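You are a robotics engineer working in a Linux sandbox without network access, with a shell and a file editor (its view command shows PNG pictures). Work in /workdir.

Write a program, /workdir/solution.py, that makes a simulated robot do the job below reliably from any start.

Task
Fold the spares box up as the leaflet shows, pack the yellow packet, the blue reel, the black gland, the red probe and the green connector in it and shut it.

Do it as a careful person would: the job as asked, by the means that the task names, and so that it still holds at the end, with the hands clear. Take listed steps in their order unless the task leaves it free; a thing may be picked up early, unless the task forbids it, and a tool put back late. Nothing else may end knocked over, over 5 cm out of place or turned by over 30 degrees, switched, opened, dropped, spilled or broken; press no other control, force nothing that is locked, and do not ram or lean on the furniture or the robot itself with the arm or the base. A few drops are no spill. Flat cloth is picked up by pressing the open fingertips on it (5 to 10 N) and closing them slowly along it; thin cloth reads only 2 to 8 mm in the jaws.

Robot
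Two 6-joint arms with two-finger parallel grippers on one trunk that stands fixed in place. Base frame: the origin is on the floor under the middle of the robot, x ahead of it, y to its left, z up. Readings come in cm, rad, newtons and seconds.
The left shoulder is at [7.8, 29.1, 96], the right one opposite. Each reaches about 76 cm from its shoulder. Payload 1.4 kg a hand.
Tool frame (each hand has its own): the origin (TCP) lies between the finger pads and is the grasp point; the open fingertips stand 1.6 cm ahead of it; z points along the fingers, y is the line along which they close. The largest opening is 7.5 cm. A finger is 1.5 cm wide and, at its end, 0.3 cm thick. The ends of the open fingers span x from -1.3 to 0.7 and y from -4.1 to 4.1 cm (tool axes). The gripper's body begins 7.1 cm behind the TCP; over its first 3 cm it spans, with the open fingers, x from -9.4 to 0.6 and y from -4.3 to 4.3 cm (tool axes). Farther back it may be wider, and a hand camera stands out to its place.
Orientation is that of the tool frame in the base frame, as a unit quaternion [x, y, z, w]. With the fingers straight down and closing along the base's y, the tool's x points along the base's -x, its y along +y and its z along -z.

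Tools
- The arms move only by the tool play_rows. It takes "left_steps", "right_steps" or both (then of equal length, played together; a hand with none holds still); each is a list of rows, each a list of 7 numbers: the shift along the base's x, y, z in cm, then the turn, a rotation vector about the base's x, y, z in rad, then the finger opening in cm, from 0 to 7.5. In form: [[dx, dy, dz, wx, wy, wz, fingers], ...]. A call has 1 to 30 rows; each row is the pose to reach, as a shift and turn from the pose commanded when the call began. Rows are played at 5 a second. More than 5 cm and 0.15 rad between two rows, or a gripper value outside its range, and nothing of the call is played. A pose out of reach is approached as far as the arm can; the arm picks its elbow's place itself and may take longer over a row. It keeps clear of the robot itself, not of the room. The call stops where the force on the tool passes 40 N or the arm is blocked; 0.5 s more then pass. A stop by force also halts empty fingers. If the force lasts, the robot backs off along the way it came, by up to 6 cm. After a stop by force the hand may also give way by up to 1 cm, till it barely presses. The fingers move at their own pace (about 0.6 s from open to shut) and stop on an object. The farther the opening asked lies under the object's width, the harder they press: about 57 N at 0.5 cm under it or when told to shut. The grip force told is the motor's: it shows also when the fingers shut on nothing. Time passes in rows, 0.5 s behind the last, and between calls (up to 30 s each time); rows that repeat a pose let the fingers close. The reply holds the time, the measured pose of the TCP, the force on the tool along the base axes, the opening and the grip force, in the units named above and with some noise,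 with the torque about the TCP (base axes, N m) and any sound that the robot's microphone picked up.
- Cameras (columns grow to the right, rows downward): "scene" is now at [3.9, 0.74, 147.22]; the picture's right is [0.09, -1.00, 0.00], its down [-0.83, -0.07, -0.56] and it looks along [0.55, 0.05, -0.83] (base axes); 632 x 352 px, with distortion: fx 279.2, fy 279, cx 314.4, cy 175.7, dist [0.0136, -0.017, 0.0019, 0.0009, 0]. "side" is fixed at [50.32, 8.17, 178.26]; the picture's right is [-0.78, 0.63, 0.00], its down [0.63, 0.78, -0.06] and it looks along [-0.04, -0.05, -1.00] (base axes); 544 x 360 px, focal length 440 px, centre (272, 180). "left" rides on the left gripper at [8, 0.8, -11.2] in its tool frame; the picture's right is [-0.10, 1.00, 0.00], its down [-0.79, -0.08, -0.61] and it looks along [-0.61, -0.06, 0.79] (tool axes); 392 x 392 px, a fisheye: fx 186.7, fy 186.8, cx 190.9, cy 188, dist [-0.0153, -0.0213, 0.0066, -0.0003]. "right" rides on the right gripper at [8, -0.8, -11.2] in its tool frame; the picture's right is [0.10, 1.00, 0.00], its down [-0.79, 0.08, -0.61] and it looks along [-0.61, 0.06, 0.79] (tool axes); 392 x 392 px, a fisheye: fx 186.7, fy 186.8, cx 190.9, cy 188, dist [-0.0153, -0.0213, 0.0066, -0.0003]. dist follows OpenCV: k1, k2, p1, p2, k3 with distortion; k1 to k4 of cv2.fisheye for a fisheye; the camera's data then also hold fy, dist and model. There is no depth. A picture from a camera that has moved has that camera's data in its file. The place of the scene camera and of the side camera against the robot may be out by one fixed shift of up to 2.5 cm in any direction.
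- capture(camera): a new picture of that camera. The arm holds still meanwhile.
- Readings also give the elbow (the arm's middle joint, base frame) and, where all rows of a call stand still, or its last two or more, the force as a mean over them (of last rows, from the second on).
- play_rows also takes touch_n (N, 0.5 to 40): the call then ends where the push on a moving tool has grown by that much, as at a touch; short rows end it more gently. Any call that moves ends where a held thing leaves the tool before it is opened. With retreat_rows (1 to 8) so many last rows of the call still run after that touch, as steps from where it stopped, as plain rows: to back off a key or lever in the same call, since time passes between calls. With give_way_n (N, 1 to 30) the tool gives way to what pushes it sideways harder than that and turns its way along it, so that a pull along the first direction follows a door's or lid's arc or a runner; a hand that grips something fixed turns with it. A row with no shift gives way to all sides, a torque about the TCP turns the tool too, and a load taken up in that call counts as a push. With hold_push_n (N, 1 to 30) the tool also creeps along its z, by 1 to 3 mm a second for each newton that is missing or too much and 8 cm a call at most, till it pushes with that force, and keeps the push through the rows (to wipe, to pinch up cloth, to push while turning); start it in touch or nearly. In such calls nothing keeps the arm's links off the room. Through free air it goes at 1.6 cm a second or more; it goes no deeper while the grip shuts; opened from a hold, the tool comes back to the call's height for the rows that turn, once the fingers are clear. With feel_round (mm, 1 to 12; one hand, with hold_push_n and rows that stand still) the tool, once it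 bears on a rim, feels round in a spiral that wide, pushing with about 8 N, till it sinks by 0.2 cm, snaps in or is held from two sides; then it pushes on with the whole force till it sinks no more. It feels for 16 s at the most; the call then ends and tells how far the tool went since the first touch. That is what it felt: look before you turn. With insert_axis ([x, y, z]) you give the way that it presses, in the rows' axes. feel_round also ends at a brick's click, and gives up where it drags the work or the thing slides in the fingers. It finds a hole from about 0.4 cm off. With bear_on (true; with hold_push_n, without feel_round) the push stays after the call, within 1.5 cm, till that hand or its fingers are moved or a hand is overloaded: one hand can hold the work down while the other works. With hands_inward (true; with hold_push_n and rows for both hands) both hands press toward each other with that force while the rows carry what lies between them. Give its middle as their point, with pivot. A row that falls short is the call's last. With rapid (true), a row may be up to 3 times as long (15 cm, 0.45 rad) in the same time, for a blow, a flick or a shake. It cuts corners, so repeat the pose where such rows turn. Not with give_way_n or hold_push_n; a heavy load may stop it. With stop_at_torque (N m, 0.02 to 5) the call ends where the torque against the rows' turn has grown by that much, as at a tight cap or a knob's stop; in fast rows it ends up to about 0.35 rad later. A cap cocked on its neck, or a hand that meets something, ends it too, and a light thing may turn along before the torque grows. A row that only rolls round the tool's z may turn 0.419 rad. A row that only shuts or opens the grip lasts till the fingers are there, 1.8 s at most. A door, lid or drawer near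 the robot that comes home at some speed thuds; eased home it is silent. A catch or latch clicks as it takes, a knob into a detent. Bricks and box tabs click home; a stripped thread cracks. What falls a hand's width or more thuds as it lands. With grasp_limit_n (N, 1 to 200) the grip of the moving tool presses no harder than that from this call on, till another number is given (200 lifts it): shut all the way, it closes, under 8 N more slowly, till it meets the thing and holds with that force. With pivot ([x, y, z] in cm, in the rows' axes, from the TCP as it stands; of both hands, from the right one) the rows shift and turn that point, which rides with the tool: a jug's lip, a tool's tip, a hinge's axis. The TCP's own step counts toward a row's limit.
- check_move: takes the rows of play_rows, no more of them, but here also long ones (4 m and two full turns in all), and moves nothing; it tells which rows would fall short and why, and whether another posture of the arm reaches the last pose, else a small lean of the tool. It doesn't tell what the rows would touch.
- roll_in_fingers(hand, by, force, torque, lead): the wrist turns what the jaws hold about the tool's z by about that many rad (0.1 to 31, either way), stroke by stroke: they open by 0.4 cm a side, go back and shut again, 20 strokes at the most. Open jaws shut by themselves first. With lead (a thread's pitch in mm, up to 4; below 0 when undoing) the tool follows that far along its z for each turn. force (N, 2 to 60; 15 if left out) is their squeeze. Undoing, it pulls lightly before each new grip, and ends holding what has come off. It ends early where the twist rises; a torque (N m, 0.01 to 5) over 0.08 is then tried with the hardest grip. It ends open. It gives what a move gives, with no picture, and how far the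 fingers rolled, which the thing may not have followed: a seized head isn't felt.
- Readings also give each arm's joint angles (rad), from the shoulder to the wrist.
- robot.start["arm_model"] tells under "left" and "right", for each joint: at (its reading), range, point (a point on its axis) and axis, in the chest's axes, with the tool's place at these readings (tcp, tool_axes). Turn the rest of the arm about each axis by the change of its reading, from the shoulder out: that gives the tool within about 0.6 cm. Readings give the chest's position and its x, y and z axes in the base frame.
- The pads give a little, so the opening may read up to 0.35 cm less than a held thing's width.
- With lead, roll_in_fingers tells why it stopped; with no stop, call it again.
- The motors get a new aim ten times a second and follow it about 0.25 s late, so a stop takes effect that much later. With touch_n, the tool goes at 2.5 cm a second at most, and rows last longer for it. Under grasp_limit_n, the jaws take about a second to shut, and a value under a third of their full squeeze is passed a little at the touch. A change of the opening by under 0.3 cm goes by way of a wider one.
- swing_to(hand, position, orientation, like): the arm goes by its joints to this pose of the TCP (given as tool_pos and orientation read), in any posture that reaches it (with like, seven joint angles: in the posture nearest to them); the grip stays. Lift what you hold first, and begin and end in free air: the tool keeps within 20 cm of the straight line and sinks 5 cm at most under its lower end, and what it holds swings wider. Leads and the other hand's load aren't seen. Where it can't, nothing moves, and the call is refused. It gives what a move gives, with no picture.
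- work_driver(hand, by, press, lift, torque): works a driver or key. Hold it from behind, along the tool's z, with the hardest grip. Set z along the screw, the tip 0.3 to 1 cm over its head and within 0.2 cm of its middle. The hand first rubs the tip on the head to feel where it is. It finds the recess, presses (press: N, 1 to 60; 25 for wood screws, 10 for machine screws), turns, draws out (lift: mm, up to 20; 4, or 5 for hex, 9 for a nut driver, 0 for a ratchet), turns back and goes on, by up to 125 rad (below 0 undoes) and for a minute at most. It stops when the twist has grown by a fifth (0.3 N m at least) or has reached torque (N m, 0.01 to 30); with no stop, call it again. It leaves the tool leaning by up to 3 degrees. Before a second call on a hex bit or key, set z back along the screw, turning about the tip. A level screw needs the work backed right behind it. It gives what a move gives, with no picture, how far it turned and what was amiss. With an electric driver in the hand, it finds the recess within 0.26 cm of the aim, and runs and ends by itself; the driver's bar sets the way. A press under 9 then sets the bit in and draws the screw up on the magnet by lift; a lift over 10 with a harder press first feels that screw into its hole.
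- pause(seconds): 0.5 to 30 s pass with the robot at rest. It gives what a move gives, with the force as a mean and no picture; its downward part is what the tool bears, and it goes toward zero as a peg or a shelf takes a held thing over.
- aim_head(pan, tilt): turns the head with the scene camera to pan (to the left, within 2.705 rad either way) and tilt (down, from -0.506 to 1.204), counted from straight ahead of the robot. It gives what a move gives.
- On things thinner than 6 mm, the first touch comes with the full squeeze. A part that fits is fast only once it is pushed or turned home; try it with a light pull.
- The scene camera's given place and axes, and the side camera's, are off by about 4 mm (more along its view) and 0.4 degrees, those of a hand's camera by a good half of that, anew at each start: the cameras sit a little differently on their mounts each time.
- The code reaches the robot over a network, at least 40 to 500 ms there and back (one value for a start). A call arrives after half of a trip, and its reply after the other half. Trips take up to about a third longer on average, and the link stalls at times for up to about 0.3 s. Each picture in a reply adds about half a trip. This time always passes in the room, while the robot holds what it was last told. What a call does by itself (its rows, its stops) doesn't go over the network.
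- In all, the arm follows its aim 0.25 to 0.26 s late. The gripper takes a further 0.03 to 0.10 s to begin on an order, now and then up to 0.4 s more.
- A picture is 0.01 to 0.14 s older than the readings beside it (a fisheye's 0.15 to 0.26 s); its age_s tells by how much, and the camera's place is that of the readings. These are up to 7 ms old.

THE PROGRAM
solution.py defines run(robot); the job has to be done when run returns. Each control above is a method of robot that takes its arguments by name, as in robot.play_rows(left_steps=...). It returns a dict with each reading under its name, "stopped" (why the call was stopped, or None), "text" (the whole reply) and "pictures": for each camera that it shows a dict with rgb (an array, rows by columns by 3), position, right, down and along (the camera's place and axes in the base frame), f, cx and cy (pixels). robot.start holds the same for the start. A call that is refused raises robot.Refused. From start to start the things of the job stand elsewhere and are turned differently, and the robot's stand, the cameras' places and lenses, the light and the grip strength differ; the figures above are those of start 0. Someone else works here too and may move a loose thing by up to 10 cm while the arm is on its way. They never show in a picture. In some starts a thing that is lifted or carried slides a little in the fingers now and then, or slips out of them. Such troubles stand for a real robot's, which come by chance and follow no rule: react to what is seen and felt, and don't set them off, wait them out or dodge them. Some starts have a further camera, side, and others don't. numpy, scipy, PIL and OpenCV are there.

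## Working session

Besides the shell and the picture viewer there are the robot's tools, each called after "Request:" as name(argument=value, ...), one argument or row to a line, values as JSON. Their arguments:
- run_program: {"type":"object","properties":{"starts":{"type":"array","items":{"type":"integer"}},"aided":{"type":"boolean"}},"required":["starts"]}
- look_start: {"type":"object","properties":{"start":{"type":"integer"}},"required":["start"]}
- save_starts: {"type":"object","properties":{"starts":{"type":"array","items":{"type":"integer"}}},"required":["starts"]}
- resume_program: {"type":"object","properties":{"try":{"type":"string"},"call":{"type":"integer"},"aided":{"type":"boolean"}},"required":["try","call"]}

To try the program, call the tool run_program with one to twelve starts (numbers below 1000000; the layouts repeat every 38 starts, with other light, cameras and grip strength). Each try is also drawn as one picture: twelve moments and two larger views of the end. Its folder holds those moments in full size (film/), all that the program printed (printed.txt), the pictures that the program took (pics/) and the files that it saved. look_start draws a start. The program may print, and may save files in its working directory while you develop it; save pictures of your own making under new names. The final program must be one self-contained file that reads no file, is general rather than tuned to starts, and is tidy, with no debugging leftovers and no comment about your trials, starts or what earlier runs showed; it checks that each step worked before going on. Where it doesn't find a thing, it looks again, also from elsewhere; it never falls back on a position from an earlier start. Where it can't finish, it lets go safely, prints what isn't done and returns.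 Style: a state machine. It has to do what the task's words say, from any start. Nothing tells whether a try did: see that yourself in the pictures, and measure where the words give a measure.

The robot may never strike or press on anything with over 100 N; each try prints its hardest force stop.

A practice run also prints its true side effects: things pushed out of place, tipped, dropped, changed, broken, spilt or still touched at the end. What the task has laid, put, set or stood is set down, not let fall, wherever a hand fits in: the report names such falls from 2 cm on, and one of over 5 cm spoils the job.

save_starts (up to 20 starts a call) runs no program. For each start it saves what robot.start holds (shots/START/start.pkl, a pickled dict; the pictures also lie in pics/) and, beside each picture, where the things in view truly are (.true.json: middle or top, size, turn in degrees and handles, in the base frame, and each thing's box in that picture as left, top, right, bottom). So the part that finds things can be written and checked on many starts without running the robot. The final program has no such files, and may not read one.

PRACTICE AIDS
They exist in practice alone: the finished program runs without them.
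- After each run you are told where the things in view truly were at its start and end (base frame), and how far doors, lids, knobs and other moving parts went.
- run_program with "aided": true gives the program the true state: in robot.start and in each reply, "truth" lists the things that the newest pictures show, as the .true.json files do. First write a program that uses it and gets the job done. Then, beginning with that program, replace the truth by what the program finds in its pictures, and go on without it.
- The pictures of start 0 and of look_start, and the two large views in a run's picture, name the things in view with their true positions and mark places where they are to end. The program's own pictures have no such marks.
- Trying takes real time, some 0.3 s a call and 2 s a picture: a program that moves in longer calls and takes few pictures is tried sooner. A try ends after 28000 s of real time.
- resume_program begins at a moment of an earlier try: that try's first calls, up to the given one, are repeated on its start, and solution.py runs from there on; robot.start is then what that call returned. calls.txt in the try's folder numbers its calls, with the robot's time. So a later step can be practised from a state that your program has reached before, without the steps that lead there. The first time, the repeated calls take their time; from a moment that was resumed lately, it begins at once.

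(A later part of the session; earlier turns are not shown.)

```bash
cd /workdir && cat src/devjob.py; cat tr.py sn.py; ls runs/063_start18 | head -30
```

```text
"dev harness: truth overrides + logging"
import sys,os,time,pickle,traceback,zlib; sys.path.insert(0,'/workdir/src')
import final
from final import *
np.set_printoptions(precision=1,suppress=True,linewidth=200)
TN={h:'spares box '+h.replace('wing','lid wing').replace('flap','lid flap') for h in HINGES}
AB={h:''.join(w[0] for w in h.split()).upper() for h in HINGES}; AB['flap']='FL'; AB['lid']='LID'
KNOWN=set(pickle.load(open('/workdir/shots/0/start.pkl','rb')))|{'truth'}
START=int(os.getcwd().split('start')[-1].split('_')[0]) if 'start' in os.getcwd() else 33
class D: T={}; fresh=set(); G=np.eye(4); log=[]; job=None; cache=False; n=0
def P(*a,**k): print(*a,**k,flush=True)
_take=Rig.take
def take(s,r):
    D.n+=1
    for t in r.get('truth',[]): D.T[t['name']]=t; D.fresh.add(t['name'])
    odd=[k+': '+str(v)[:150] for k,v in r.items() if k not in KNOWN and 'mean' not in k and 'allow a turn' not in k and 'stop' not in k and k!='taken']
    if odd: P('   !',D.n,str(odd).split('can: ')[-1].replace('the arm would meet','meets').replace('(1 is at the shoulder)','')[:110])
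    if r['stopped']: P('   STOP',D.n,r['stopped'][11:80],r['left_force'],r['right_force'])
    return _take(s,r)
Rig.take=take
_move=Rig.move
def move(s,paths,*a,**k):
    err=None; D.moving=True
    try: return _move(s,paths,*a,**k)
    finally:
        fr=sys._getframe(1); names=[]
        while fr and len(names)<5: names.append(fr.f_code.co_name); fr=fr.f_back
        R=s.readings
        with open('trace.pkl','ab') as f: pickle.dump(dict(n=D.n,t=R['clock'],who=names,box=D.job.bench.box and D.job.bench.box.pose,k=k,text=R['text'][:0],stop=R['stopped'],
          arms={x.name:dict(goal=(paths[x][-1].pose,paths[x][-1].gap,paths[x][-1].push,paths[x][-1].at) if x in paths else None,pose=x.pose(paths[x][-1].push if x in paths else np.zeros(3)),cmd=x.command,read=x.reading(),gap=x.gap,ff=x.read('finger_force'),force=x.read('force'),q=x.read('joint angles')) for x in s.arms}),f)
Rig.move=move
def truebox():
    b=D.T['spares box']; yaw=b['yaw']; c=vec(*b['centre']); e=[]
    for n,y in (('lid flap',25.57),('lid',12.27),('inner wall',-12.93)):
        t=D.T.get('spares box '+n)
        if t and t['name'] in D.fresh:
            d=turn(Z,-yaw)@(vec(*t['pivot'])-c)
            if abs(d[1]-y)<.3: e.append((-d[0]/y,y*y))
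    if e: yaw+=np.clip(np.degrees(sum(a*w for a,w in e)/(60+sum(w for a,w in e))),-.5,.5)
    return D.G@table_pose(c[0],c[1],yaw)
def trueangles():
    A={h:D.T[TN[h]]['now'] for h in HINGES if TN[h] in D.T}
    for n,k,L in (('lid','back wall',5.12),('wall top','front wall',5.13)):
        if TN[k] not in D.fresh and TN[n] in D.fresh and 'spares box' in D.fresh:
            b=D.T['spares box']; d=turn(Z,-b['yaw'])@(vec(*D.T[TN[n]]['pivot'])-vec(*b['centre'])); A[k]=D.T[TN[k]]['now']=bearing((abs(d[1])-7.15,d[2]))
    return A
def angstr(names=HINGES):
    A=trueangles(); b=D.T.get('spares box')
    return ' '.join('%s=%.0f%s'%(AB[h],A[h],'' if TN[h] in D.fresh else '?') for h in names if h in A and abs(A[h])>1.5)+(' @%.1f,%.1f,%.0f t%s'%(*b['centre'][:2],b['yaw']%360,b['tilt']) if b else '')
def trueplace(part):
    t=D.T[part.name]; return D.G@table_pose(*t['centre'][:2],t['yaw']+90*(t['size'][0]<t['size'][1]))
_init=View.__init__
def init(s,p,arm): _init(s,p,arm); s.raw=p
View.__init__=init
def packv(v): return dict(pic={k:x for k,x in v.raw.items() if k!='rgb'},png=cv2.imencode('.png',v.raw['rgb'])[1],pose=v.pose,arm=v.arm and v.arm.name,tools=[a.pose() for a in D.job.rig.arms])
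def log(kind,views,**k):
    with open('log.pkl','ab') as f: pickle.dump(dict(kind=kind,n=D.n,views=[packv(v) for v in views],T=dict(D.T),fresh=set(D.fresh),G=D.G,**k),f)
def snap(tag,names=HINGES,cams=(None,)):
    D.fresh=set(); rig=D.job.rig
    views=[rig.view(c) for c in cams]
    log('snap',views,tag=tag,true=(truebox(),trueangles()))
    P('    ',tag,angstr(names),'gap %.2f f%.0f'%(D.job.hands.front_arm.gap,D.job.hands.front_arm.read('finger_force')),rig.left.read('force'),rig.right.read('force'))
_cal=Bench.calibrate
def calibrate(s,ov):
    f='/workdir/cal/new_%d.pkl'%START
    if os.path.exists(f) and D.cache:
        c=Calibration(s.rig,s.box); c.first_guess,e=pickle.load(open(f,'rb')); c.first_guess=Box(c.first_guess); c.misfits(e); s.box=c.box; ok=True
    else:
        ok=_cal(s,ov); c=D.cal
        P('cal',ok,list(Counter(o.view.arm and o.view.arm.name for o in c.outlines).values()),'rms %.2f'%np.mean([np.sqrt(np.mean(m**2)) for m in c.misfits(c.errors)[:-2]]),[m.round(1) for m in c.misfits(c.errors)[-2:]])
        if ok: pickle.dump((c.first_guess.pose,c.errors),open(f,'wb'))
    if 'spares box' in D.T:
        D.G=np.eye(4); D.G=s.box.pose@inverse(D.B0)
    P('table front %.1f left %.1f leaflet %.1f G'%(s.front_edge,s.left_edge,s.leaflet),(s.box.pose[:2,3]-D.B0[:2,3]) if 'spares box' in D.T else '','t=%.0f'%s.rig.readings['clock']); return ok
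Bench.calibrate=calibrate
_ci=Calibration.__init__
def ci(s,*a): _ci(s,*a); D.cal=s
Calibration.__init__=ci
_fb=Bench.find_blank
def fb(s):
    v=_fb(s)
    if 'spares box' in D.T: D.G=np.eye(4); D.B0=truebox()
    return v
Bench.find_blank=fb
_watch=Bench.watch
def watch(s,*a): D.fresh=set(); D.views=_watch(s,*a); return D.views
Bench.watch=watch
_measure=final.measure
def measure(views,box,hoped):
    new,share=_measure(views,box,hoped); msg=''
    if 'spares box' in D.T:
        A=trueangles(); T=truebox(); e=difference(T,new.pose); log('look',views,before=(box.pose,box.angles),hoped=hoped,true=(T,A),got=(new.pose,new.angles))
        names=[h for h in HINGES if h in hoped or abs(A.get(h,0)-new.angles[h])>9 and TN[h] in D.fresh]
        msg=' '.join('%s=%.0f/%.0f%s'%(AB[h],new.angles[h],A.get(h,0),'' if TN[h] in D.fresh else '?') for h in names)
        if norm(e[:3])>.45 or abs(e[5])>.025: msg+=' POSE %.1f %.1f %.1f'%(e[0],e[1],np.degrees(e[5]))
        if D.T['spares box']['tilt']>2: msg+=' TILT %d'%D.T['spares box']['tilt']
    else:
        log('look',views,before=(box.pose,box.angles),hoped=hoped,got=(new.pose,new.angles)); msg=' '.join('%s=%.0f'%(AB[h],new.angles[h]) for h in hoped)
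    P('  look %.0fs'%D.job.rig.readings['clock'],msg,'@%.1f,%.1f,%.0f'%(*new.pose[:2,3],bearing(new.pose[:,0])%360),'share %.2f'%share*int(share<.6))
    return new,share
final.measure=measure
def parterr(s,p):
    if p.name not in D.fresh: return ''
    e=inverse(trueplace(p))@s.places[p]; a=0 if p.round else (bearing(e[:,0])+90)%180-90
    return ' ERR %s %.1f %.1f %.0f'%(p.name[:3],*e[:2,3],a) if norm(e[:2,3])>.8 or abs(a)>12 else ''
_spot=Bench.spot
def spot(s,v,p,*a):
    r=_spot(s,v,p,*a); D.worth=r[0]; D.seen.append('%s%.2f'%(p.name[:3],r[0]))
    if v is not D.lastview: D.lastview=v; log('spot',[v],part=p.name,around=a[0],box=(s.box.pose,s.box.angles))
    return r
Bench.spot=spot; D.lastview=None; D.seen=[]
_fp=Bench.find_parts
def find_parts(s,parts):
    D.fresh=set(); D.seen=[]; first=not s.places
    try: _fp(s,parts)
    finally: P('  parts',*(D.seen if first or len(D.seen)>len(parts) else ()),*('%.0f,%.0f'%tuple(s.places[p][:2,3])+parterr(s,p) for p in parts if p in s.places))
Bench.find_parts=find_parts
_loc=Bench.locate
def locate(s,part,arm):
    D.fresh=set(); old=s.places[part]; r=_loc(s,part,arm); b=inverse(s.box.pose)@s.places[part]; moved=norm(old[:3,3]-s.places[part][:3,3])
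    if D.worth<.65 or moved>1.2 or parterr(s,part) or norm(b[:2,3])<8: P('  locate %.2f moved %.1f box(%.1f %.1f %.0f)'%(D.worth,moved,*b[:2,3],bearing(b[:,0])),parterr(s,part))
    return r
Bench.locate=locate
def traced(cls,name):
    f=getattr(cls,name)
    def g(s,*a,**k):
        P(name,*[x.name if hasattr(x,'name') else np.round(x,1) if isinstance(x,(float,np.floating)) else '' if isinstance(x,(Way,np.ndarray,cKDTree)) else x for x in a]); r=f(s,*a,**k)
        if isinstance(r,(bool,np.bool_)) and not r: P('   ->',r)
        return r
    setattr(cls,name,g)
for n in 'drag pinch_up push_over fold_ear roll_front lock_front press_wall_top lift_lid raise_lid lower_lid tuck_flap pick put draw_closer'.split(): traced(Hands,n)
traced(Job,'recover'); traced(Job,'set_aside')
_choose=Arm.choose
def choose(s,plan,options,enough=1.5,**k):
    o,m=_choose(s,plan,options,enough,**k)
    if not k and (m<1 or len(o)>2): P('   <%s %s %.1f>'%(s.name,tuple(np.round(x,1).item() if not isinstance(x,str) else x for x in o),m))
    return o,m
Arm.choose=choose
def main(robot,cls=Job):
    t=time.time()
    for x in robot.start.get('truth',[]): D.T[x['name']]=x
    try: D.job=cls(robot); D.job.run()
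    except Stuck as e: P('STUCK',e)
    except Exception: P(traceback.format_exc())
    P('FINAL',D.job.step.name,D.job.trouble,angstr())
    P('END sim %.0f real %.0f cpu %.0f'%(D.job.rig.readings['clock'],time.time()-t,time.process_time()),'\n'*3000)
import sys,pickle; sys.path.insert(0,'/workdir/src')
from final import *
np.set_printoptions(precision=2,suppress=True,linewidth=220)
def load(run,start,name='trace'):
    out=[]
    with open(f'/workdir/runs/{run}_start{start}/{name}.pkl','rb') as f:
        while True:
            try: out.append(pickle.load(f))
            except EOFError: return out
def show(run,start,lo,hi):
    for r in load(run,start):
        if lo<=r['n']<=hi:
            B=inverse(r['box'])
            for n,a in r['arms'].items():
                if a['goal'] is None or a['goal'][0] is None: continue
                G,gap,push,at=a['goal']; d=difference(a['read'],a['cmd'])
                print(r['n'],n[0],[w for w in r['who'] if w not in('go','g','move')][0][:9],'goal',apply(B@G,at),'is',apply(B@a['pose'],at),'rot',np.degrees(B[:3,:3]@difference(G,a['pose'])[3:]).round(0),'cmd %.1f/%.0f'%(norm(d[:3]),np.degrees(norm(d[3:]))),'gap',gap if gap is None else round(gap,1),a['gap'],a['ff'],'F',(B[:3,:3]@a['force']).round(0),(r['stop'] or '')[25:60])
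if __name__=='__main__': show(sys.argv[1],*map(int,sys.argv[2:]))
def getview(d):
    p=dict(d['pic']); p['rgb']=cv2.imdecode(d['png'],1); v=View(p,None); v.arm=d['arm']; v.pose=d['pose']; v.raw=p; v.tools=d['tools']; return v
"sn.py RUN tags starts... : montage of snaps"
import sys,pickle,cv2,numpy as np
def load(run,s):
    out=[]
    with open(f'/workdir/runs/{run}_start{s}/log.pkl','rb') as f:
        while True:
            try: out.append(pickle.load(f))
            except EOFError: break
    return out
if __name__=='__main__':
    sys.path.insert(0,'/workdir/src')
    run,tags=sys.argv[1],sys.argv[2].split(',')
    rows=[]
    for s in sys.argv[3:]:
        s,_,k=s.partition(':'); k=int(k or 0)
        L=load(run,s); row=[]
        for t in tags:
            e=[x for x in L if x['kind']=='snap' and x['tag'].startswith(t)][k]
            for v in e['views']:
                im=cv2.imdecode(v['png'],1)[:,:,::-1]
                if v['arm'] is None:
                    p=v['pic']; T=np.linalg.inv(v['pose']); c=(T@np.r_[e['true'][0][:3,3]+(0,0,4),1])[:3]
                    u,w=int(p['cx']+p['f']*c[0]/c[2]),int(p['cy']+p['f']*c[1]/c[2])
                    im=np.ascontiguousarray(im[max(0,w-55):w+55,max(0,u-70):u+70]); im=cv2.resize(im,(382,300),interpolation=cv2.INTER_CUBIC)
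                else: im=cv2.resize(np.ascontiguousarray(im[20:320,40:352]),(312,300))
                cv2.putText(im,f'{s} {t}',(3,14),0,.5,(0,255,255),1); row.append(im)
        rows.append(np.hstack(row))
    cv2.imwrite('/workdir/v/sn.png',np.vstack(rows))
calls.txt
film
film.png
log.pkl
pics
printed.txt
solution.py
trace.pkl
```

```bash
cd /workdir && grep -v '^$' runs/063_start18/printed.txt | cut -c1-260 | tail -50
```

```text
   <right (1, -20, -1.5) 1.7>
   STOP 492 row 9 (right hand): the held thing left the tool; the commanded pose  [0.1, -0.2, -0.3] [1.8, 0.4, -1.9]
  look 999s FW=90/52 WT=90/51 IW=97/67 RW=17/20 @40.3,0.4,180 share 0.59
pinch_up right right wing 17.2 1
   <right (-1, 20, 0) 2.0>
  look 1033s FW=90/52 WT=90/51 IW=97/67 RW=36/36 @40.4,0.6,181 share 0.56
pinch_up right flap 0 0
   <right (-1, 0, 0) 4.2>
  look 1063s FW=90/52 WT=90/51 IW=97/67 FL=19/23 @40.4,0.6,181 share 0.56
pinch_up right flap 19.3 1
   <right (-1, 0, 0) 4.2>
  look 1090s FW=90/51 WT=90/51 IW=97/67 FL=35/37 @40.4,1.6,181 share 0.58
push_over right left wing 165 16 9.5
   <right (0, 18, -90) 1.9>
  look 1146s FW=90/51 WT=90/51 IW=97/67 LW=103/103 @40.4,1.6,181 share 0.59
push_over right right wing 165 16 9.5
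   <right (0, 18, 90) 2.0>
  look 1199s FW=90/50 WT=90/51 IW=97/67 RW=102/103 @40.4,1.6,181 share 0.56
push_over right flap 104 20
   <right (25, 0, 90) 6.3>
  look 1242s FW=90/50 WT=90/51 IW=97/66 FL=60/64 @40.4,1.9,181 share 0.56
lift_lid
  look 1287s FW=90/47 WT=90/52 IW=97/67 BW=15/22? LID=6/0 FL=58/62 @40.4,1.8,181 
raise_lid
  look 1331s FW=90/47 WT=90/52 IW=97/67 BW=40/43? LID=4/0 @40.4,1.7,181 share 0.48
pick left yellow packet (180, 18)
put left 
  locate 0.93 moved 0.7 box(-4.2 -2.2 -1) 
  look 1365s FW=90/41 WT=90/52 IW=97/68 @40.5,2.1,181 share 0.49
pick left blue reel (0, 18)
put left 
  locate 0.88 moved 0.5 box(-3.1 3.5 90) 
  look 1398s FW=90/41 WT=90/52 IW=97/68 @40.4,2.1,181 share 0.46
pick left black gland (0, 18)
put left 
  locate 0.52 moved 0.6 box(3.5 3.8 -177) 
  look 1434s FW=90/41 WT=90/52 IW=97/68 @40.4,2.1,181 share 0.49
pick right red probe (180, 8)
put right 
  locate 0.72 moved 0.6 box(3.1 -3.3 3) 
  look 1468s FW=90/40 WT=90/53 IW=97/67 LFE=92/82 @40.4,2.2,180 share 0.50
pick right green connector (0, 18)
put right 
  locate 0.59 moved 0.3 box(4.0 -0.2 -180) 
  look 1503s FW=90/40 WT=90/53 IW=97/67 LFE=92/82 @40.4,2.2,180 share 0.49
lower_lid
tuck_flap
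  look 1572s FW=90/41 WT=90/52 IW=97/66 BW=80/87? LID=94/88 FL=86/83 POSE -0.1 0.5 0.5 @40.0,3.0,182 share 0.60
FINAL SHUT None FW=41 WT=52 IW=66 BW=87? LID=88 FL=83 LS=90? LFE=85 LBE=94? LW=103? RS=89 RFE=85 RBE=89 RW=102 @40.7,2.4,181 t0
END sim 1572 real 1103 cpu 120 
```

```bash
cd /workdir && grep -v '^$' runs/063_start18/printed.txt | cut -c1-260 | awk '/roll_front/{f=1} f' | head -30
```

```text
roll_front
     rolled [ 4.2 -5.6  2.7] FW=88 WT=97 IW=28 LS=90 RS=90 LFE=91? RFE=90 @41.4,0.5,182 t0 gap 3.99 f0 [-0.3, 0.2, 4.4] [0.0, 0.9, 19.2]
     down 0 8 [ 4.4 -5.9  1.5] FW=88 WT=97 IW=47 LS=90 RS=90 LFE=91? RFE=90 @41.4,0.5,182 t0 gap 3.99 f1 [0.9, -0.7, 3.6] [-0.6, 0.2, 19.7]
lock_front
     squeezed [ 4.2 -6.8  1.5] FW=90 WT=66 IW=114 LS=90 RS=90 LFE=91? RFE=90 @41.4,0.4,182 t0 gap 0.81 f55 [0.5, -0.4, 2.6] [1.1, 0.4, 19.6]
   <right (-6.5, 33, 18, -25) 1.7>
     pressed [-5.8 -6.3  4.8] FW=90 WT=66 IW=114 LS=90 RS=90 LFE=90 RFE=90 @41.5,0.4,182 t0 gap 0.81 f55 [-0.2, -0.2, 2.9] [-0.5, -0.9, 17.0]
     eased 0.7 [ 4.3 -6.9  0.7] FW=90 WT=70 IW=107 LS=90 RS=90 LFE=90 RFE=90 @41.4,0.5,182 t0 gap 1.47 f0 [0.1, 0.3, 0.2] [0.4, -1.2, 17.0]
     let go [ 7.  -7.   8.7] FW=90 WT=70 IW=106 LS=90 RS=90 LFE=90 RFE=90 @41.4,0.5,182 t0 gap 6.50 f0 [0.8, -1.3, 0.0] [0.2, -1.5, 17.5]
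  look 793s FW=90/90 WT=90/70 IW=97/106 @40.7,0.6,182 
press_wall_top
  look 819s FW=90/90 WT=90/70 IW=97/106 @40.6,0.7,182 
press_wall_top
  look 846s FW=90/90 WT=90/70 IW=97/106 @40.7,0.7,182 
pinch_up right left wing 0 0
   <right (1, 0, 0) 4.2>
  look 888s FW=90/52 WT=90/51 IW=97/67 LW=8/10 @40.5,0.5,181 share 0.53
pinch_up right left wing 8.3 1
   <right (1, 0, 0) 4.2>
   STOP 452 row 4 (right hand): the force on the tool passed its limit at 40 N (t [-0.1, -0.7, 0.0] [-0.6, 0.2, -0.3]
recover
  look 931s FW=90/52 WT=90/51 IW=97/67 LW=8/12 @40.5,0.5,181 share 0.54
pinch_up right left wing 8.5 2
   <right (1, 0, 0) 4.2>
  look 970s FW=90/52 WT=90/51 IW=97/67 LW=25/29 @40.3,0.5,180 share 0.55
pinch_up right right wing 0 0
   <right (1, -20, -1.5) 1.7>
   STOP 492 row 9 (right hand): the held thing left the tool; the commanded pose  [0.1, -0.2, -0.3] [1.8, 0.4, -1.9]
  look 999s FW=90/52 WT=90/51 IW=97/67 RW=17/20 @40.3,0.4,180 share 0.59
pinch_up right right wing 17.2 1
```

```bash
cd /workdir && cat p/4_see.py
```

```text
# ------------------------------------------------------------------ seeing

class View:
    """A picture with its camera. Colours are taken against the table's, which has no pinkness in any shade."""

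    def __init__(self, picture, arm):
        u, _, vt = np.linalg.svd(np.array([picture['right'], picture['down'], picture['along']], float).T)
        self.arm, self.reading = arm, arm.reading() if arm else None
        self.pose = self.nominal = pose(u @ vt, picture['position'])
        self.focal, self.centre = vec(picture['f'], picture.get('fy', picture['f'])), vec(picture['cx'], picture['cy'])
        self.fisheye, self.distortion = picture.get('model') == 'fisheye', picture.get('dist', np.zeros(5))
        self.rgb = cv2.GaussianBlur(picture['rgb'].astype(np.float32), (0, 0), 0.6)
        red, green, blue = np.log(cv2.blur(self.rgb, (5, 5)) + 1).transpose(2, 0, 1)
        greenness = (green - (red + blue) / 2) * (green > 4.4)
        table = greenness > min(0.1, np.percentile(greenness, 97) - 0.04)
        self.colour = self.rgb / np.median(self.rgb[table], 0)
        self.light = self.colour.mean(2)
        self.pink = self.colour @ np.float32([0.5, -1, 0.5])
        self.table = ((np.abs(self.pink) < 0.05 * self.light) & (self.light > 0.55) &
                      (np.abs(self.colour[..., 0] - self.colour[..., 2]) < 0.14 * self.light))
        hue = self.pink / (self.light + 0.05)
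        self.cues = np.dstack([np.log(self.light + 0.05), hue, np.clip((hue - 0.05) / 0.025, -1, 1) * (self.light > 0.45)])

    def pixels(self, points):
        """The picture coordinates of points in the camera's frame."""
        k, (x, y, z) = self.distortion, np.moveaxis(points, -1, 0)
        if self.fisheye:
            radius = np.hypot(x, y) + 1e-9
            angle = np.arctan2(radius, z)
            scale = angle * np.polyval([k[3], k[2], k[1], k[0], 1], np.minimum(angle ** 2, 2)) / radius
            x, y = x * scale, y * scale
        else:
            x, y = x / np.maximum(z, 1), y / np.maximum(z, 1)
            square = np.minimum(x * x + y * y, 3)
            scale = np.polyval([k[4], k[1], k[0], 1], square)
            x, y = (x * scale + 2 * k[2] * x * y + k[3] * (square + 2 * x * x),
                    y * scale + 2 * k[3] * x * y + k[2] * (square + 2 * y * y))
        return np.stack([x, y], -1) * self.focal + self.centre

    def project(self, points, T=None):
        T = self.pose if T is None else T
        return self.pixels((points - T[:3, 3]) @ T[:3, :3])

    @cached_property
    def from_above(self):
        return sample(self.colour, self.project(FINE_PLAN))


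def sample(image, pixels):
    """The image's values at these picture coordinates, and zero outside it."""
    grid = np.float32(pixels - 0.5).reshape(-1, pixels.shape[-2], 2)
    values = cv2.remap(image, grid, None, cv2.INTER_LINEAR, borderMode=cv2.BORDER_CONSTANT)
    return values.reshape(pixels.shape[:-1] + image.shape[2:])


def fill(view, edges, pixels):
    """The mask of the panels whose edges appear at these pixels."""
    mask, corners = np.zeros(view.light.shape, np.uint8), np.int32((pixels - 0.5) * 16)
    for number in range(len(PANELS)):
        cv2.fillPoly(mask, [corners[edges.panel == number]], 255, cv2.LINE_8, 4)
    return mask


def box_mask(view, box):
    return fill(view, EDGES, view.project(box.place(EDGES).point))


def crossings(view, edges):
    """The edges' pixels, and the directions in the picture that lead across them and off their panels."""
    pixels = view.project(edges.point)
    along = unit(view.project(edges.point + 0.05 * edges.along) - pixels)
    across = along[:, ::-1] * (1, -1)
    outward = view.project(edges.point + 0.05 * edges.outward) - pixels
    return pixels, across * np.sign((outward * across).sum(1))[:, None]


@dataclass
class Outline:
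    """Where a picture shows the box against the table: the edges, and the lines they were found on."""
    view: View
    edges: Edges
    across: np.ndarray
    found: np.ndarray
    expected: int

    def misfit(self, box, camera=None):
        pixels = self.view.project(box.place(self.edges).point, camera)
        return ((pixels - self.found) * self.across).sum(1)


def find_outline(view, box, reach):
    """Looks for the box's outline up to that many pixels from where it is expected."""
    edges = box.place(EDGES)
    pixels, across = crossings(view, edges)
    face = np.sign(((view.project(edges.point + 0.05 * edges.normal) - pixels) * across).sum(1))[:, None] * CARD / 2
    pixels = view.project(edges.point + face * edges.normal)
    line = pixels[:, None] + across[:, None] * vec(2, 3.5, 5)[:, None]
    free = (sample(box_mask(view, box), line).max(1) < 100) & (sample(view.light, line).min(1) > 0.5)
    edges, pixels, across = replace(EDGES, point=EDGES.point + face * Z)[free], pixels[free], across[free]
    if not free.any():
        return Outline(view, edges, across, pixels, 0)
    offsets = np.arange(-reach - 3, reach + 3.01, 0.25)
    line = pixels[:, None] + across[:, None] * offsets[:, None]
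    pink, light, offsets = sample(view.pink, line), sample(view.light, line), offsets[12:-12]
    inner, outer = np.s_[:, :-24], np.s_[:, 24:]
    border = ((pink[inner] > 0.06 * light[inner]) & (light[inner] > 0.6) &
              (np.abs(pink[outer]) < 0.04 * light[outer]) & (light[outer] > 0.55))
    step = border * np.maximum(pink[:, 8:-16] - pink[:, 16:-8], 0)
    best = (step * np.exp(-0.5 * (offsets / reach) ** 2)).argmax(1)
    peak = step[np.arange(len(best)), best]
    weight = np.maximum(step - peak[:, None] / 2, 0) * (np.abs(offsets - offsets[best][:, None]) < 2.1)
    found = pixels + across * ((weight @ offsets) / (weight.sum(1) + 1e-9))[:, None]
    good = (peak > 0.02) & (best > 0) & (best < len(offsets) - 1)
    return Outline(view, edges[good], across[good], found[good], int(free.sum()))


def slopes(function, x, scales):
    """A function's values and their derivatives."""
    values = function(x)
    steps = np.diag(scales * 1e-3)
    return values, np.array([(function(x + step) - values) / step.sum() for step in steps]).T


def improve(misfit, x, scales, tolerance, rounds=3):
    """Robust least squares for small parameters of about the given scales; misfits beyond the tolerance count less."""
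    values, jacobian = slopes(misfit, x, scales)
    change = np.zeros(len(x))
    for left in range(rounds, 0, -1):
        weight = 1 / (1 + ((values + jacobian @ change) / (tolerance * left)) ** 2) / tolerance ** 2
        change = -np.linalg.solve(jacobian.T @ (jacobian * weight[:, None]) + np.diag(scales ** -2),
                                  jacobian.T @ (weight * values) + x / scales ** 2)
    return x + change


PLAN_CELL = 0.5
PLAN = np.stack(np.broadcast_arrays(np.arange(5, 95, PLAN_CELL)[:, None], np.arange(-80, 75, PLAN_CELL), TABLE), -1)


def search_box(view, box, turns, within=np.inf):
    """The box moved to where its shape fits the picture best, tried at these turns."""
    pixels = view.project(PLAN)
    light, pink = sample(view.light, pixels), sample(view.pink, pixels)
    card = np.float32((pink > 0.06 * light) & (light > 1.1)) - np.float32((np.abs(pink) < 0.04 * light) & (light > 0.55))
    shape = np.float32(sample(box_mask(view, box), pixels) > 127)
    middle = (box.pose[:3, 3] - PLAN[0, 0])[1::-1] / PLAN_CELL
    half, best = 72, (-np.inf, box)
    card = np.pad(card, half)
    allowed = norm(PLAN - box.pose[:3, 3]) < within
    for angle in turns:
        warp = cv2.getRotationMatrix2D(tuple(middle), angle, 1)
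        warp[:, 2] += half - middle
        inside = cv2.warpAffine(shape, warp, (2 * half + 1,) * 2)
        template = 3 * inside - 2 * cv2.dilate(inside, np.ones((9, 9)))
        score = np.where(allowed, cv2.matchTemplate(card, template, cv2.TM_CCORR), -np.inf)
        if score.max() > best[0]:
            place = PLAN.reshape(-1, 3)[score.argmax()]
            best = score.max(), box.changed(pose(turn(Z, angle) @ box.pose[:3, :3], place))
    return best[1]


def fit_box(views, box, reaches=(9, 5, 3), hinges=()):
    """The box moved, and these hinges bent, until its outline fits the pictures; and the share of it that was found."""
    def changed(x):
        return box.changed(box.pose @ pose(turn(Z, x[2]), (x[0], x[1], 0)),
                           {name: box.angles[name] + change for name, change in zip(hinges, x[3:])})

    def misfit(x):
        """Each picture may lie a little aside, and its blur may widen the outline."""
        fitted = changed(x)
        return np.concatenate([outline.misfit(fitted) + outline.across @ slack[:2] + slack[2]
                               for outline, slack in zip(outlines, x[3 + len(hinges):].reshape(-1, 3))])

    scales = np.concatenate([(3, 3, 8), [4] * len(hinges), *((0.2 if view.arm else 0.06,) * 2 + (0.3,) for view in views)])
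    x = np.zeros(len(scales))
    for reach in reaches:
        outlines = [find_outline(view, changed(x), reach * (1.5 if view.arm else 1)) for view in views]
        x = improve(misfit, x, scales, max(0.8, reach / 4))
    return changed(x), (np.abs(misfit(x)) < 1.2).sum() / max(1, sum(outline.expected for outline in outlines))


def likeness(views, box):
    """How well the pictures show this box: its cut edges as steps or dark lines, card within and table without."""
    edges, total = box.place(FEW_EDGES), 0
    for view in views:
        pixels, ahead = view.project(np.array([edges.point, edges.point + 0.05 * edges.along]))
        across = unit(ahead - pixels)[:, ::-1] * (1, -1)
        line = pixels[:, None] + across[:, None] * vec(-2.2, -1, 0, 1, 2.2)[:, None]
        shade, hue, card = sample(view.cues, line).T
        covered = sample(fill(view, edges, pixels), line[:, ::4]).T / 127.5 - 1
        step = np.hypot((shade[3] - shade[1]) / 0.1, (hue[3] - hue[1]) / 0.04)
        strength = np.minimum(np.maximum(step, (shade[::4].min(0) - shade[2]) / 0.055), 3)
        seen = strength / (1 + strength) - 0.45
        seen = np.where(edges.cut, seen, 0.15 * np.maximum(seen, 0)) * ~box.hides(edges, view.pose[:3, 3])
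        total += (seen + 0.5 * np.minimum(covered * card[::4], 0).sum(0)) @ (shade.max(0) > -0.95)
    return total


def folds(name, box):
    """The angles that a hinge may have, with those of the hinges that are judged along with it."""
    if name == 'front wall':
        return [{name: wall, 'wall top': 0.46 * roll, 'inner wall': 0.54 * roll}
                for wall in np.linspace(0, 90, 13) for roll in range(12, 181, 7) if roll < 60 + 1.5 * wall]
    if name == 'back wall':
        return [{name: wall, 'lid': slope - wall}
                for wall in range(0, 89, 8) for slope in range(0, 186, 3) if -6 < slope - wall < min(100, 1.2 * wall + 15)]
    if ears := [ear for ear in HINGES if PANELS[ear].parent == name and 'ear' in ear and box.angles[ear] < 20]:
        return [{name: angle} | dict.fromkeys(ears, bend) for angle in range(0, 110, 4) for bend in (0, -14, -28, -42)]
    return [{name: angle} for angle in range(-60 if 'ear' in name else 0, 110, 4) if name not in ('inner wall', 'lid')]


def measure(views, box, hoped):
    """The box as the pictures show it and the share of its outline that fits, given how it was and the angles
    hoped for at the hinges that were worked on."""
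    def best(boxes):
        return max(boxes, key=partial(likeness, views))

    guesses = [box, box.changed(None, hoped)][:1 + bool(hoped)]
    fits = [fit_box(views, guess) for guess in guesses]
    if max(share for _, share in fits) < 0.64:
        fits += [fit_box(views, search_box(views[0], guess, np.arange(-21, 22, 3), 11)) for guess in guesses]
    box = best(box for box, _ in fits)
    for name in hoped:
        box = best([box, *(box.changed(None, angles) for angles in folds(name, box))])
    box, _ = fit_box(views, box, (4,))
    for step, name in product((4, 2), hoped):
        box = best(box.changed(None, {name: box.angles[name] + change}) for change in (0, -step, step))
    return fit_box(views, box, (3, 3), [name for name in hoped if box.angles[name] < 45])
```

```bash
cd /workdir && for s in 19 22 34 13 15 7 5 3 9 36 12 18; do echo "== $s"; grep -v '^$' runs/063_start$s/printed.txt | awk '/^roll_front/{f=1} /^pinch_up/{f=0} f' | grep -E 'rolled|down|squeezed|pressed|eased|let go|click|STOP|press_wall|look' | sed -E 's/ LS=.*t[0-9]+ / /; s/LFE.*//; s/\[[-0-9., ]+\] \[[-0-9., ]+\]$//' | cut -c1-110; done
```

```text
== 19
     rolled [ 4.8 -5.5  2.6] FW=88 WT=97 IW=29 gap 4.06 f0 
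     down 0 8 [ 4.9 -5.9  1.4] FW=88 WT=97 IW=48 gap 4.06 f1 
     squeezed [ 4.6 -6.9  1.4] FW=90 WT=68 IW=112 gap 0.87 f49 
   ! 445 ['heard: click, click']
     pressed [-5.3 -3.8  0.2] FW=90 WT=81 IW=99 gap 0.93 f5 
     eased 0 [ 4.7 -6.9  0.3] FW=90 WT=82 IW=98 gap 0.92 f5 
     let go [ 6.9 -6.9  8.8] FW=90 WT=82 IW=97 gap 6.48 f0 
  look 978s FW=90/90 WT=88/82 IW=96/97 @40.2,0.9,180 
== 22
     rolled [ 4.3 -5.6  2.8] FW=89 WT=97 IW=26 gap 4.17 f7 
     down 0 8 [ 4.7 -5.8  1.4] FW=89 WT=97 IW=46 gap 4.10 f1 
     squeezed [ 4.4 -6.9  1.5] FW=90 WT=67 IW=113 gap 0.84 f60 
   ! 423 ['heard: click, click']
     pressed [-6.1 -6.1  4.7] FW=90 WT=81 IW=100 gap 0.95 f7 
     eased 0 [ 4.3 -6.8  0.8] FW=90 WT=90 IW=90 gap 0.95 f8 
     let go [ 7.  -6.9  8.8] FW=89 WT=91 IW=88 gap 6.53 f0 
  look 857s FW=90/89 WT=83/91 IW=97/88 @40.3,0.7,182 
== 34
     rolled [ 4.5 -5.5  2.6] FW=89 WT=98 IW=26 gap 4.04 f2 
     down 0 8 [ 4.6 -5.9  1.4] FW=89 WT=97 IW=47 gap 4.04 f0 
     squeezed [ 4.4 -6.8  1.4] FW=90 WT=66 IW=113 gap 0.84 f50 
   ! 387 row 28 (row 28: meets the other arm; short by 0.6 cm and 0.017 rad)', 'heard: click, click']
     pressed [-7.1 -6.   4.8] FW=90 WT=80 IW=100 gap 0.92 f7 
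     eased 0 [ 4.5 -7.   0.6] FW=90 WT=84 IW=96 gap 0.92 f7 
     let go [ 6.9 -6.9  8.7] FW=90 WT=85 IW=94 gap 6.55 f0 
  look 823s FW=90/90 WT=92/85 IW=96/94 @40.4,0.4,182 
== 13
     rolled [ 4.  -5.7  3.1] FW=83 WT=68 IW=61 gap 4.01 f4 
   STOP 311 row 3 (left hand): the held thing left the tool; the commanded pose i 
     down 0 8 [ 4.5 -6.1  1.5] FW=88 WT=91 IW=57 gap 4.04 f0 
     squeezed [ 4.3 -6.9  1.6] FW=90 WT=66 IW=114 gap 0.83 f57 
     pressed [-6.3 -6.2  4.9] FW=90 WT=73 IW=107 gap 0.91 f22 
   ! 333 ['heard: click, click']
     eased 0.35 [ 4.9 -7.2  0.4] FW=90 WT=87 IW=93 gap 1.22 f0 
     let go [ 7.2 -7.3  8.7] FW=89 WT=87 IW=92 gap 6.47 f0 
  look 812s FW=90/89 WT=83/87 IW=97/92 @40.0,0.4,182 
== 15
     rolled [-4.  -5.7  2.7] FW=89 WT=97 IW=28 gap 4.01 f1 
     down 0 8 [-4.3 -5.8  1.6] FW=90 WT=97 IW=45 gap 4.02 f1 
  look 689s FW=50/50 WT=45/56 IW=42/29 @40.0,-1.8,359 
     rolled [-4.9 -5.6  2.1] FW=86 WT=82 IW=53 gap 4.11 f1 
     down 0 8 [-5.1 -6.5  1.1] FW=89 WT=96 IW=57 gap 4.10 f1 
     squeezed [-4.7 -6.8  1.2] FW=90 WT=70 IW=110 gap 0.82 f53 
     pressed [ 6.2 -6.4  4.9] FW=90 WT=70 IW=110 gap 0.82 f53 
   ! 355 ['heard: click, click']
   STOP 355 row 2 (right hand): the force on the tool passed its limit at 40 N (t 
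  look 766s FW=88/90 WT=90/83 IW=98/96 @40.3,-1.7,359 
== 7
     rolled [ 4.8 -5.8  2.3] FW=88 WT=97 IW=35 gap 4.12 f1 
     down 0 8 [ 4.9 -5.9  1.3] FW=88 WT=97 IW=46 gap 4.12 f1 
     squeezed [ 4.6 -6.9  1.4] FW=90 WT=68 IW=112 gap 0.84 f53 
   STOP 387 row 25 (right hand): the force on the tool passed its limit at 40 N ( 
  look 935s FW=88/90 WT=98/78 IW=96/101 @42.5,-2.1,181 
press_wall_top
   ! 403 ['heard: click, click']
  look 963s FW=88/90 WT=98/94 IW=96/85 @42.4,-2.0,181 
  look 992s IW=96/85 @40.3,-0.3,180 
== 5
   STOP 373 row 30 (left hand): the held thing left the tool; the commanded pose  
     rolled [ 3.5 -5.1  3.5] FW=80 WT=68 IW=55 gap 4.04 f3 
     down 0 8 [ 4.6 -6.   0.8] FW=89 WT=89 IW=70 gap 4.05 f2 
  look 796s FW=48/49 WT=46/48 IW=41/37 @40.3,0.2,183 
     rolled [ 5.  -5.6  2.2] FW=85 WT=68 IW=68 gap 4.08 f1 
     down 0 8 [ 5.2 -6.5  0.9] FW=88 WT=85 IW=71 gap 4.06 f1 
     squeezed [ 5.  -6.8  1.1] FW=90 WT=68 IW=112 gap 0.84 f59 
     pressed [-6.9 -6.   4.1] FW=90 WT=71 IW=110 gap 0.87 f26 
     eased 0.7 [ 4.3 -6.7  0.8] FW=90 WT=75 IW=104 gap 1.60 f0 
     let go [ 7.  -6.9  8.7] FW=90 WT=75 IW=104 gap 6.47 f0 
  look 868s FW=88/90 WT=90/75 IW=96/104 @40.5,0.2,182 
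press_wall_top
   ! 439 ['heard: click, click']
  look 895s FW=88/90 WT=90/85 IW=96/94 @40.4,0.2,182 
== 3
     rolled [ 4.  -5.4  3.1] FW=87 WT=92 IW=28 gap 4.06 f1 
     down 0 8 [ 4.3 -5.8  1.7] FW=88 WT=92 IW=51 gap 4.05 f1 
  look 686s FW=50/50 WT=45/55 IW=44/30 @40.5,0.3,182 
   STOP 302 row 24 (left hand): the held thing left the tool; the commanded pose  
   STOP 304 row 3 (left hand): the held thing left the tool; the commanded pose i 
     rolled [ 4.9 -5.5  2.5] FW=84 WT=65 IW=67 gap 4.09 f1 
     down 0 8 [ 5.3 -6.7  0.8] FW=89 WT=88 IW=72 gap 4.09 f1 
     squeezed [ 4.9 -6.8  1.1] FW=90 WT=67 IW=113 gap 0.87 f50 
     pressed [-7.1 -6.2  4.8] FW=90 WT=76 IW=105 gap 0.93 f16 
   ! 331 ['heard: click, click']
   STOP 331 row 7 (left hand): the held thing left the tool; the commanded pose i 
     eased 0 [ 4.9 -7.   0.5] FW=90 WT=87 IW=93 gap 0.93 f7 
     let go [ 7.1 -6.9  8.9] FW=89 WT=86 IW=93 gap 6.48 f0 
  look 789s FW=88/89 WT=86/86 IW=96/93 @40.6,0.4,182 
== 9
     rolled [ 4.2 -5.6  2.5] FW=88 WT=96 IW=40 gap 4.10 f0 
     down 0 8 [ 4.6 -5.7  1.5] FW=89 WT=97 IW=52 gap 4.10 f1 
  look 667s FW=52/50 WT=42/56 IW=46/29 @40.3,0.7,182 
   STOP 288 row 23 (left hand): the held thing left the tool; the commanded pose  
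   STOP 290 row 4 (left hand): the held thing left the tool; the commanded pose i 
     rolled [ 4.5 -5.   2.7] FW=85 WT=69 IW=68 gap 3.83 f1 
     down 0 8 [ 5.3 -6.4  1. ] FW=89 WT=86 IW=79 gap 3.83 f1 
   STOP 300 row 3 (left hand): the force on the tool passed its limit at 40 N (th 
  look 735s FW=54/52 WT=52/54 IW=63/64 @40.5,0.3,182 
     rolled [ 5.  -5.3  3.6] FW=80 WT=12 IW=112 gap 4.11 f21 
   STOP 321 row 3 (left hand): the held thing left the tool; the commanded pose i 
     down 0 8 [ 5.5 -7.   0.7] FW=89 WT=65 IW=102 gap 3.81 f1 
     squeezed [ 5.2 -6.8  0.9] FW=90 WT=67 IW=113 gap 0.87 f58 
   STOP 332 row 8 (left hand): the held thing left the tool; the commanded pose i 
     pressed [-7.1 -5.9  4.4] FW=90 WT=78 IW=102 gap 0.91 f7 
   ! 345 ['heard: click, click']
     eased 0 [ 5.  -6.8  0.6] FW=90 WT=81 IW=99 gap 0.91 f7 
     let go [ 6.8 -7.1  8.9] FW=90 WT=82 IW=98 gap 6.54 f0 
  look 829s FW=88/90 WT=90/82 IW=97/98 @40.7,0.4,181 
== 36
     rolled [-4.6 -5.5  2.5] FW=88 WT=97 IW=32 gap 4.05 f1 
     down 0 8 [-4.8 -5.7  1.4] FW=88 WT=97 IW=46 gap 4.05 f2 
     squeezed [-4.6 -6.9  1.3] FW=90 WT=68 IW=112 gap 0.85 f49 
     pressed [ 3.8 -3.5 -0. ] FW=90 WT=80 IW=100 gap 0.92 f8 
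   ! 497 ['heard: click, click']
     eased 0 [-4.4 -6.9  0.6] FW=90 WT=81 IW=100 gap 0.92 f8 
     let go [-7.3 -7.1  8.5] FW=90 WT=80 IW=99 gap 6.44 f0 
  look 1116s FW=88/90 WT=90/80 IW=97/99 @39.5,-6.8,358 
== 12
     rolled [ 4.  -5.5  3.8] FW=81 WT=56 IW=62 gap 4.17 f9 
   STOP 319 row 3 (left hand): the held thing left the tool; the commanded pose i 
   STOP 324 row 7 (left hand): the held thing left the tool; the commanded pose i 
   STOP 326 row 15 (left hand): the arm was blocked (hand on something outside);  
  look 732s FW=52/51 WT=48/45 IW=48/52 @42.0,1.3,182 share 0.58
     rolled [ 4.4 -4.9  5.5] FW=91 WT=45 IW=52 gap 4.05 f0 
   STOP 348 row 5 (left hand): the force on the tool passed its limit at 40 N (th 
  look 781s FW=52/52 WT=46/45 IW=52/52 @42.1,1.2,182 share 0.58
     rolled [ 4.4 -5.   5.5] FW=91 WT=45 IW=52 gap 4.04 f0 
   STOP 374 row 8 (left hand): the force on the tool passed its limit at 41 N (th 
  look 837s FW=52/52 WT=43/45 IW=56/52 @42.3,1.1,181 
     rolled [ 4.4 -5.   5.5] FW=91 WT=45 IW=52 gap 4.01 f0 
   STOP 400 row 8 (left hand): the force on the tool passed its limit at 41 N (th 
  look 897s FW=52/53 WT=40/45 IW=56/52 @42.5,0.8,181 share 0.60
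   STOP 418 row 23 (left hand): the held thing left the tool; the commanded pose  
     rolled [ 4.9 -5.5  2.3] FW=84 WT=50 IW=87 gap 4.05 f1 
     down 0 8 [ 5.5 -6.9  0.6] FW=89 WT=69 IW=96 gap 4.05 f0 
     squeezed [ 5.2 -6.6  0.9] FW=90 WT=69 IW=112 gap 0.85 f51 
   STOP 439 row 25 (right hand): the force on the tool passed its limit at 40 N ( 
  look 978s FW=54/53 WT=50/42 IW=56/64 @44.5,-0.8,177 
== 18
     rolled [ 4.2 -5.6  2.7] FW=88 WT=97 IW=28 gap 3.99 f0 
     down 0 8 [ 4.4 -5.9  1.5] FW=88 WT=97 IW=47 gap 3.99 f1 
     squeezed [ 4.2 -6.8  1.5] FW=90 WT=66 IW=114 gap 0.81 f55 
     pressed [-5.8 -6.3  4.8] FW=90 WT=66 IW=114 gap 0.81 f55 
     eased 0.7 [ 4.3 -6.9  0.7] FW=90 WT=70 IW=107 gap 1.47 f0 
     let go [ 7.  -7.   8.7] FW=90 WT=70 IW=106 gap 6.50 f0 
  look 793s FW=90/90 WT=90/70 IW=97/106 @40.7,0.6,182 
press_wall_top
  look 819s FW=90/90 WT=90/70 IW=97/106 @40.6,0.7,182 
press_wall_top
  look 846s FW=90/90 WT=90/70 IW=97/106 @40.7,0.7,182 
```

```bash
cd /workdir && python3 tr.py 063 12 305 352 | grep ' l ' | cut -c1-190; python3 sn.py 063 rolled 12:0 12:1 19:0
```

```text
306 l travel goal [  4.63 -22.28  20.  ] is [  4.8  -22.34  19.8 ] rot [-1. -0.  0.] cmd 0.3/1 gap None 3.78 0.0 F [-0. -0. -1.] 
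314 l travel goal [  4. -20.   6.] is [  3.8  -19.96   6.22] rot [ 0.  0. -0.] cmd 0.3/0 gap 0 0.75 0.0 F [-0.  0.  1.] 
315 l roll_fron goal [  4.  -19.5   0.7] is [  3.93 -19.46   0.81] rot [ 0.  0. -0.] cmd 0.1/0 gap 0 0.0 0.1 F [ 0. -1.  0.] 
316 l follow goal [ 4.   -3.55  3.55] is [ 3.82 -3.38  4.61] rot [ 2. -0. -0.] cmd 4.5/8 gap 4.0 4.17 8.7 F [ 3. -4. 13.] 
320 l follow goal [ 4.  -3.6  2.4] is [ 3.7  -3.06  4.72] rot [ 2.  0. -0.] cmd 0.1/0 gap 3.8 4.11 5.1 F [ 0.  0. -1.] 
321 l follow goal [ 4.  -3.6  2.4] is [ 3.75 -3.16  4.39] rot [ 1.  1. -1.] cmd 5.8/9 gap 3.8 4.06 1.3 F [ 4. -3. 20.] 
322 l follow goal [ 4.  -3.6  2.4] is [ 3.69 -3.21  4.08] rot [ 1.  1. -1.] cmd 9.4/17 gap 3.8 4.05 1.5 F [ 4. -0. 24.] 
323 l follow goal [ 4.  -3.6  2.4] is [ 3.56 -2.8   3.51] rot [ 2.  1. -1.] cmd 5.9/10 gap 3.8 4.07 4.1 F [ 3. -3. 17.] 
325 l follow goal [ 4.  -3.6  2.4] is [ 2.78 -1.67  3.94] rot [ 4.  3. -0.] cmd 0.0/0 gap 3.8 4.0 1.4 F [-0.  1.  1.] 
326 l follow goal [ 4.  -3.6  2.4] is [ 3.98 -2.88  1.41] rot [1. 0. 0.] cmd 0.0/0 gap 3.8 4.0 1.3 F [-0. -0.  2.] and): the arm was blocked (hand on 
329 l follow goal [ 6.31 -6.58  8.16] is [ 7.2  -8.23  7.37] rot [-3. -2. -0.] cmd 2.0/4 gap None 7.51 0.0 F [-0.  0. -0.] 
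331 l travel goal [ 7.27 -8.26 12.  ] is [  8.32 -10.1   11.15] rot [-4. -2. -0.] cmd 2.2/4 gap None 7.51 0.0 F [ 1.  0. -0.] 
335 l travel goal [  4.74 -22.26  20.  ] is [  4.86 -22.24  19.79] rot [-0. -0. -0.] cmd 0.2/0 gap None 7.51 0.1 F [-3. -1. -0.] 
343 l travel goal [  4. -12.  12.] is [  3.93 -12.    12.1 ] rot [-0.  0. -0.] cmd 0.1/0 gap 5.5 5.51 0.0 F [-0.  0.  1.] 
344 l follow goal [ 4.   -3.55  3.55] is [ 4.22 -2.93  6.25] rot [ 2. -0. -1.] cmd 5.2/7 gap 3.8 4.05 0.0 F [ 7. -9. 29.] 
347 l follow goal [ 4.  -3.6  2.4] is [ 4.1  -2.88  5.52] rot [ 1.  0. -1.] cmd 6.6/9 gap 3.8 4.05 0.0 F [ 9. -4. 30.] 
348 l follow goal [ 4.  -3.6  2.4] is [ 3.75 -4.28  5.53] rot [-3.  2. -1.] cmd 0.0/0 gap 3.8 4.09 1.3 F [1. 1. 3.] nd): the force on the tool passed i
351 l follow goal [ 5.87 -7.07 12.3 ] is [ 6.34 -7.46 11.44] rot [-1. -1. -0.] cmd 1.0/1 gap None 7.5 0.1 F [-1. -0. -0.] 
```

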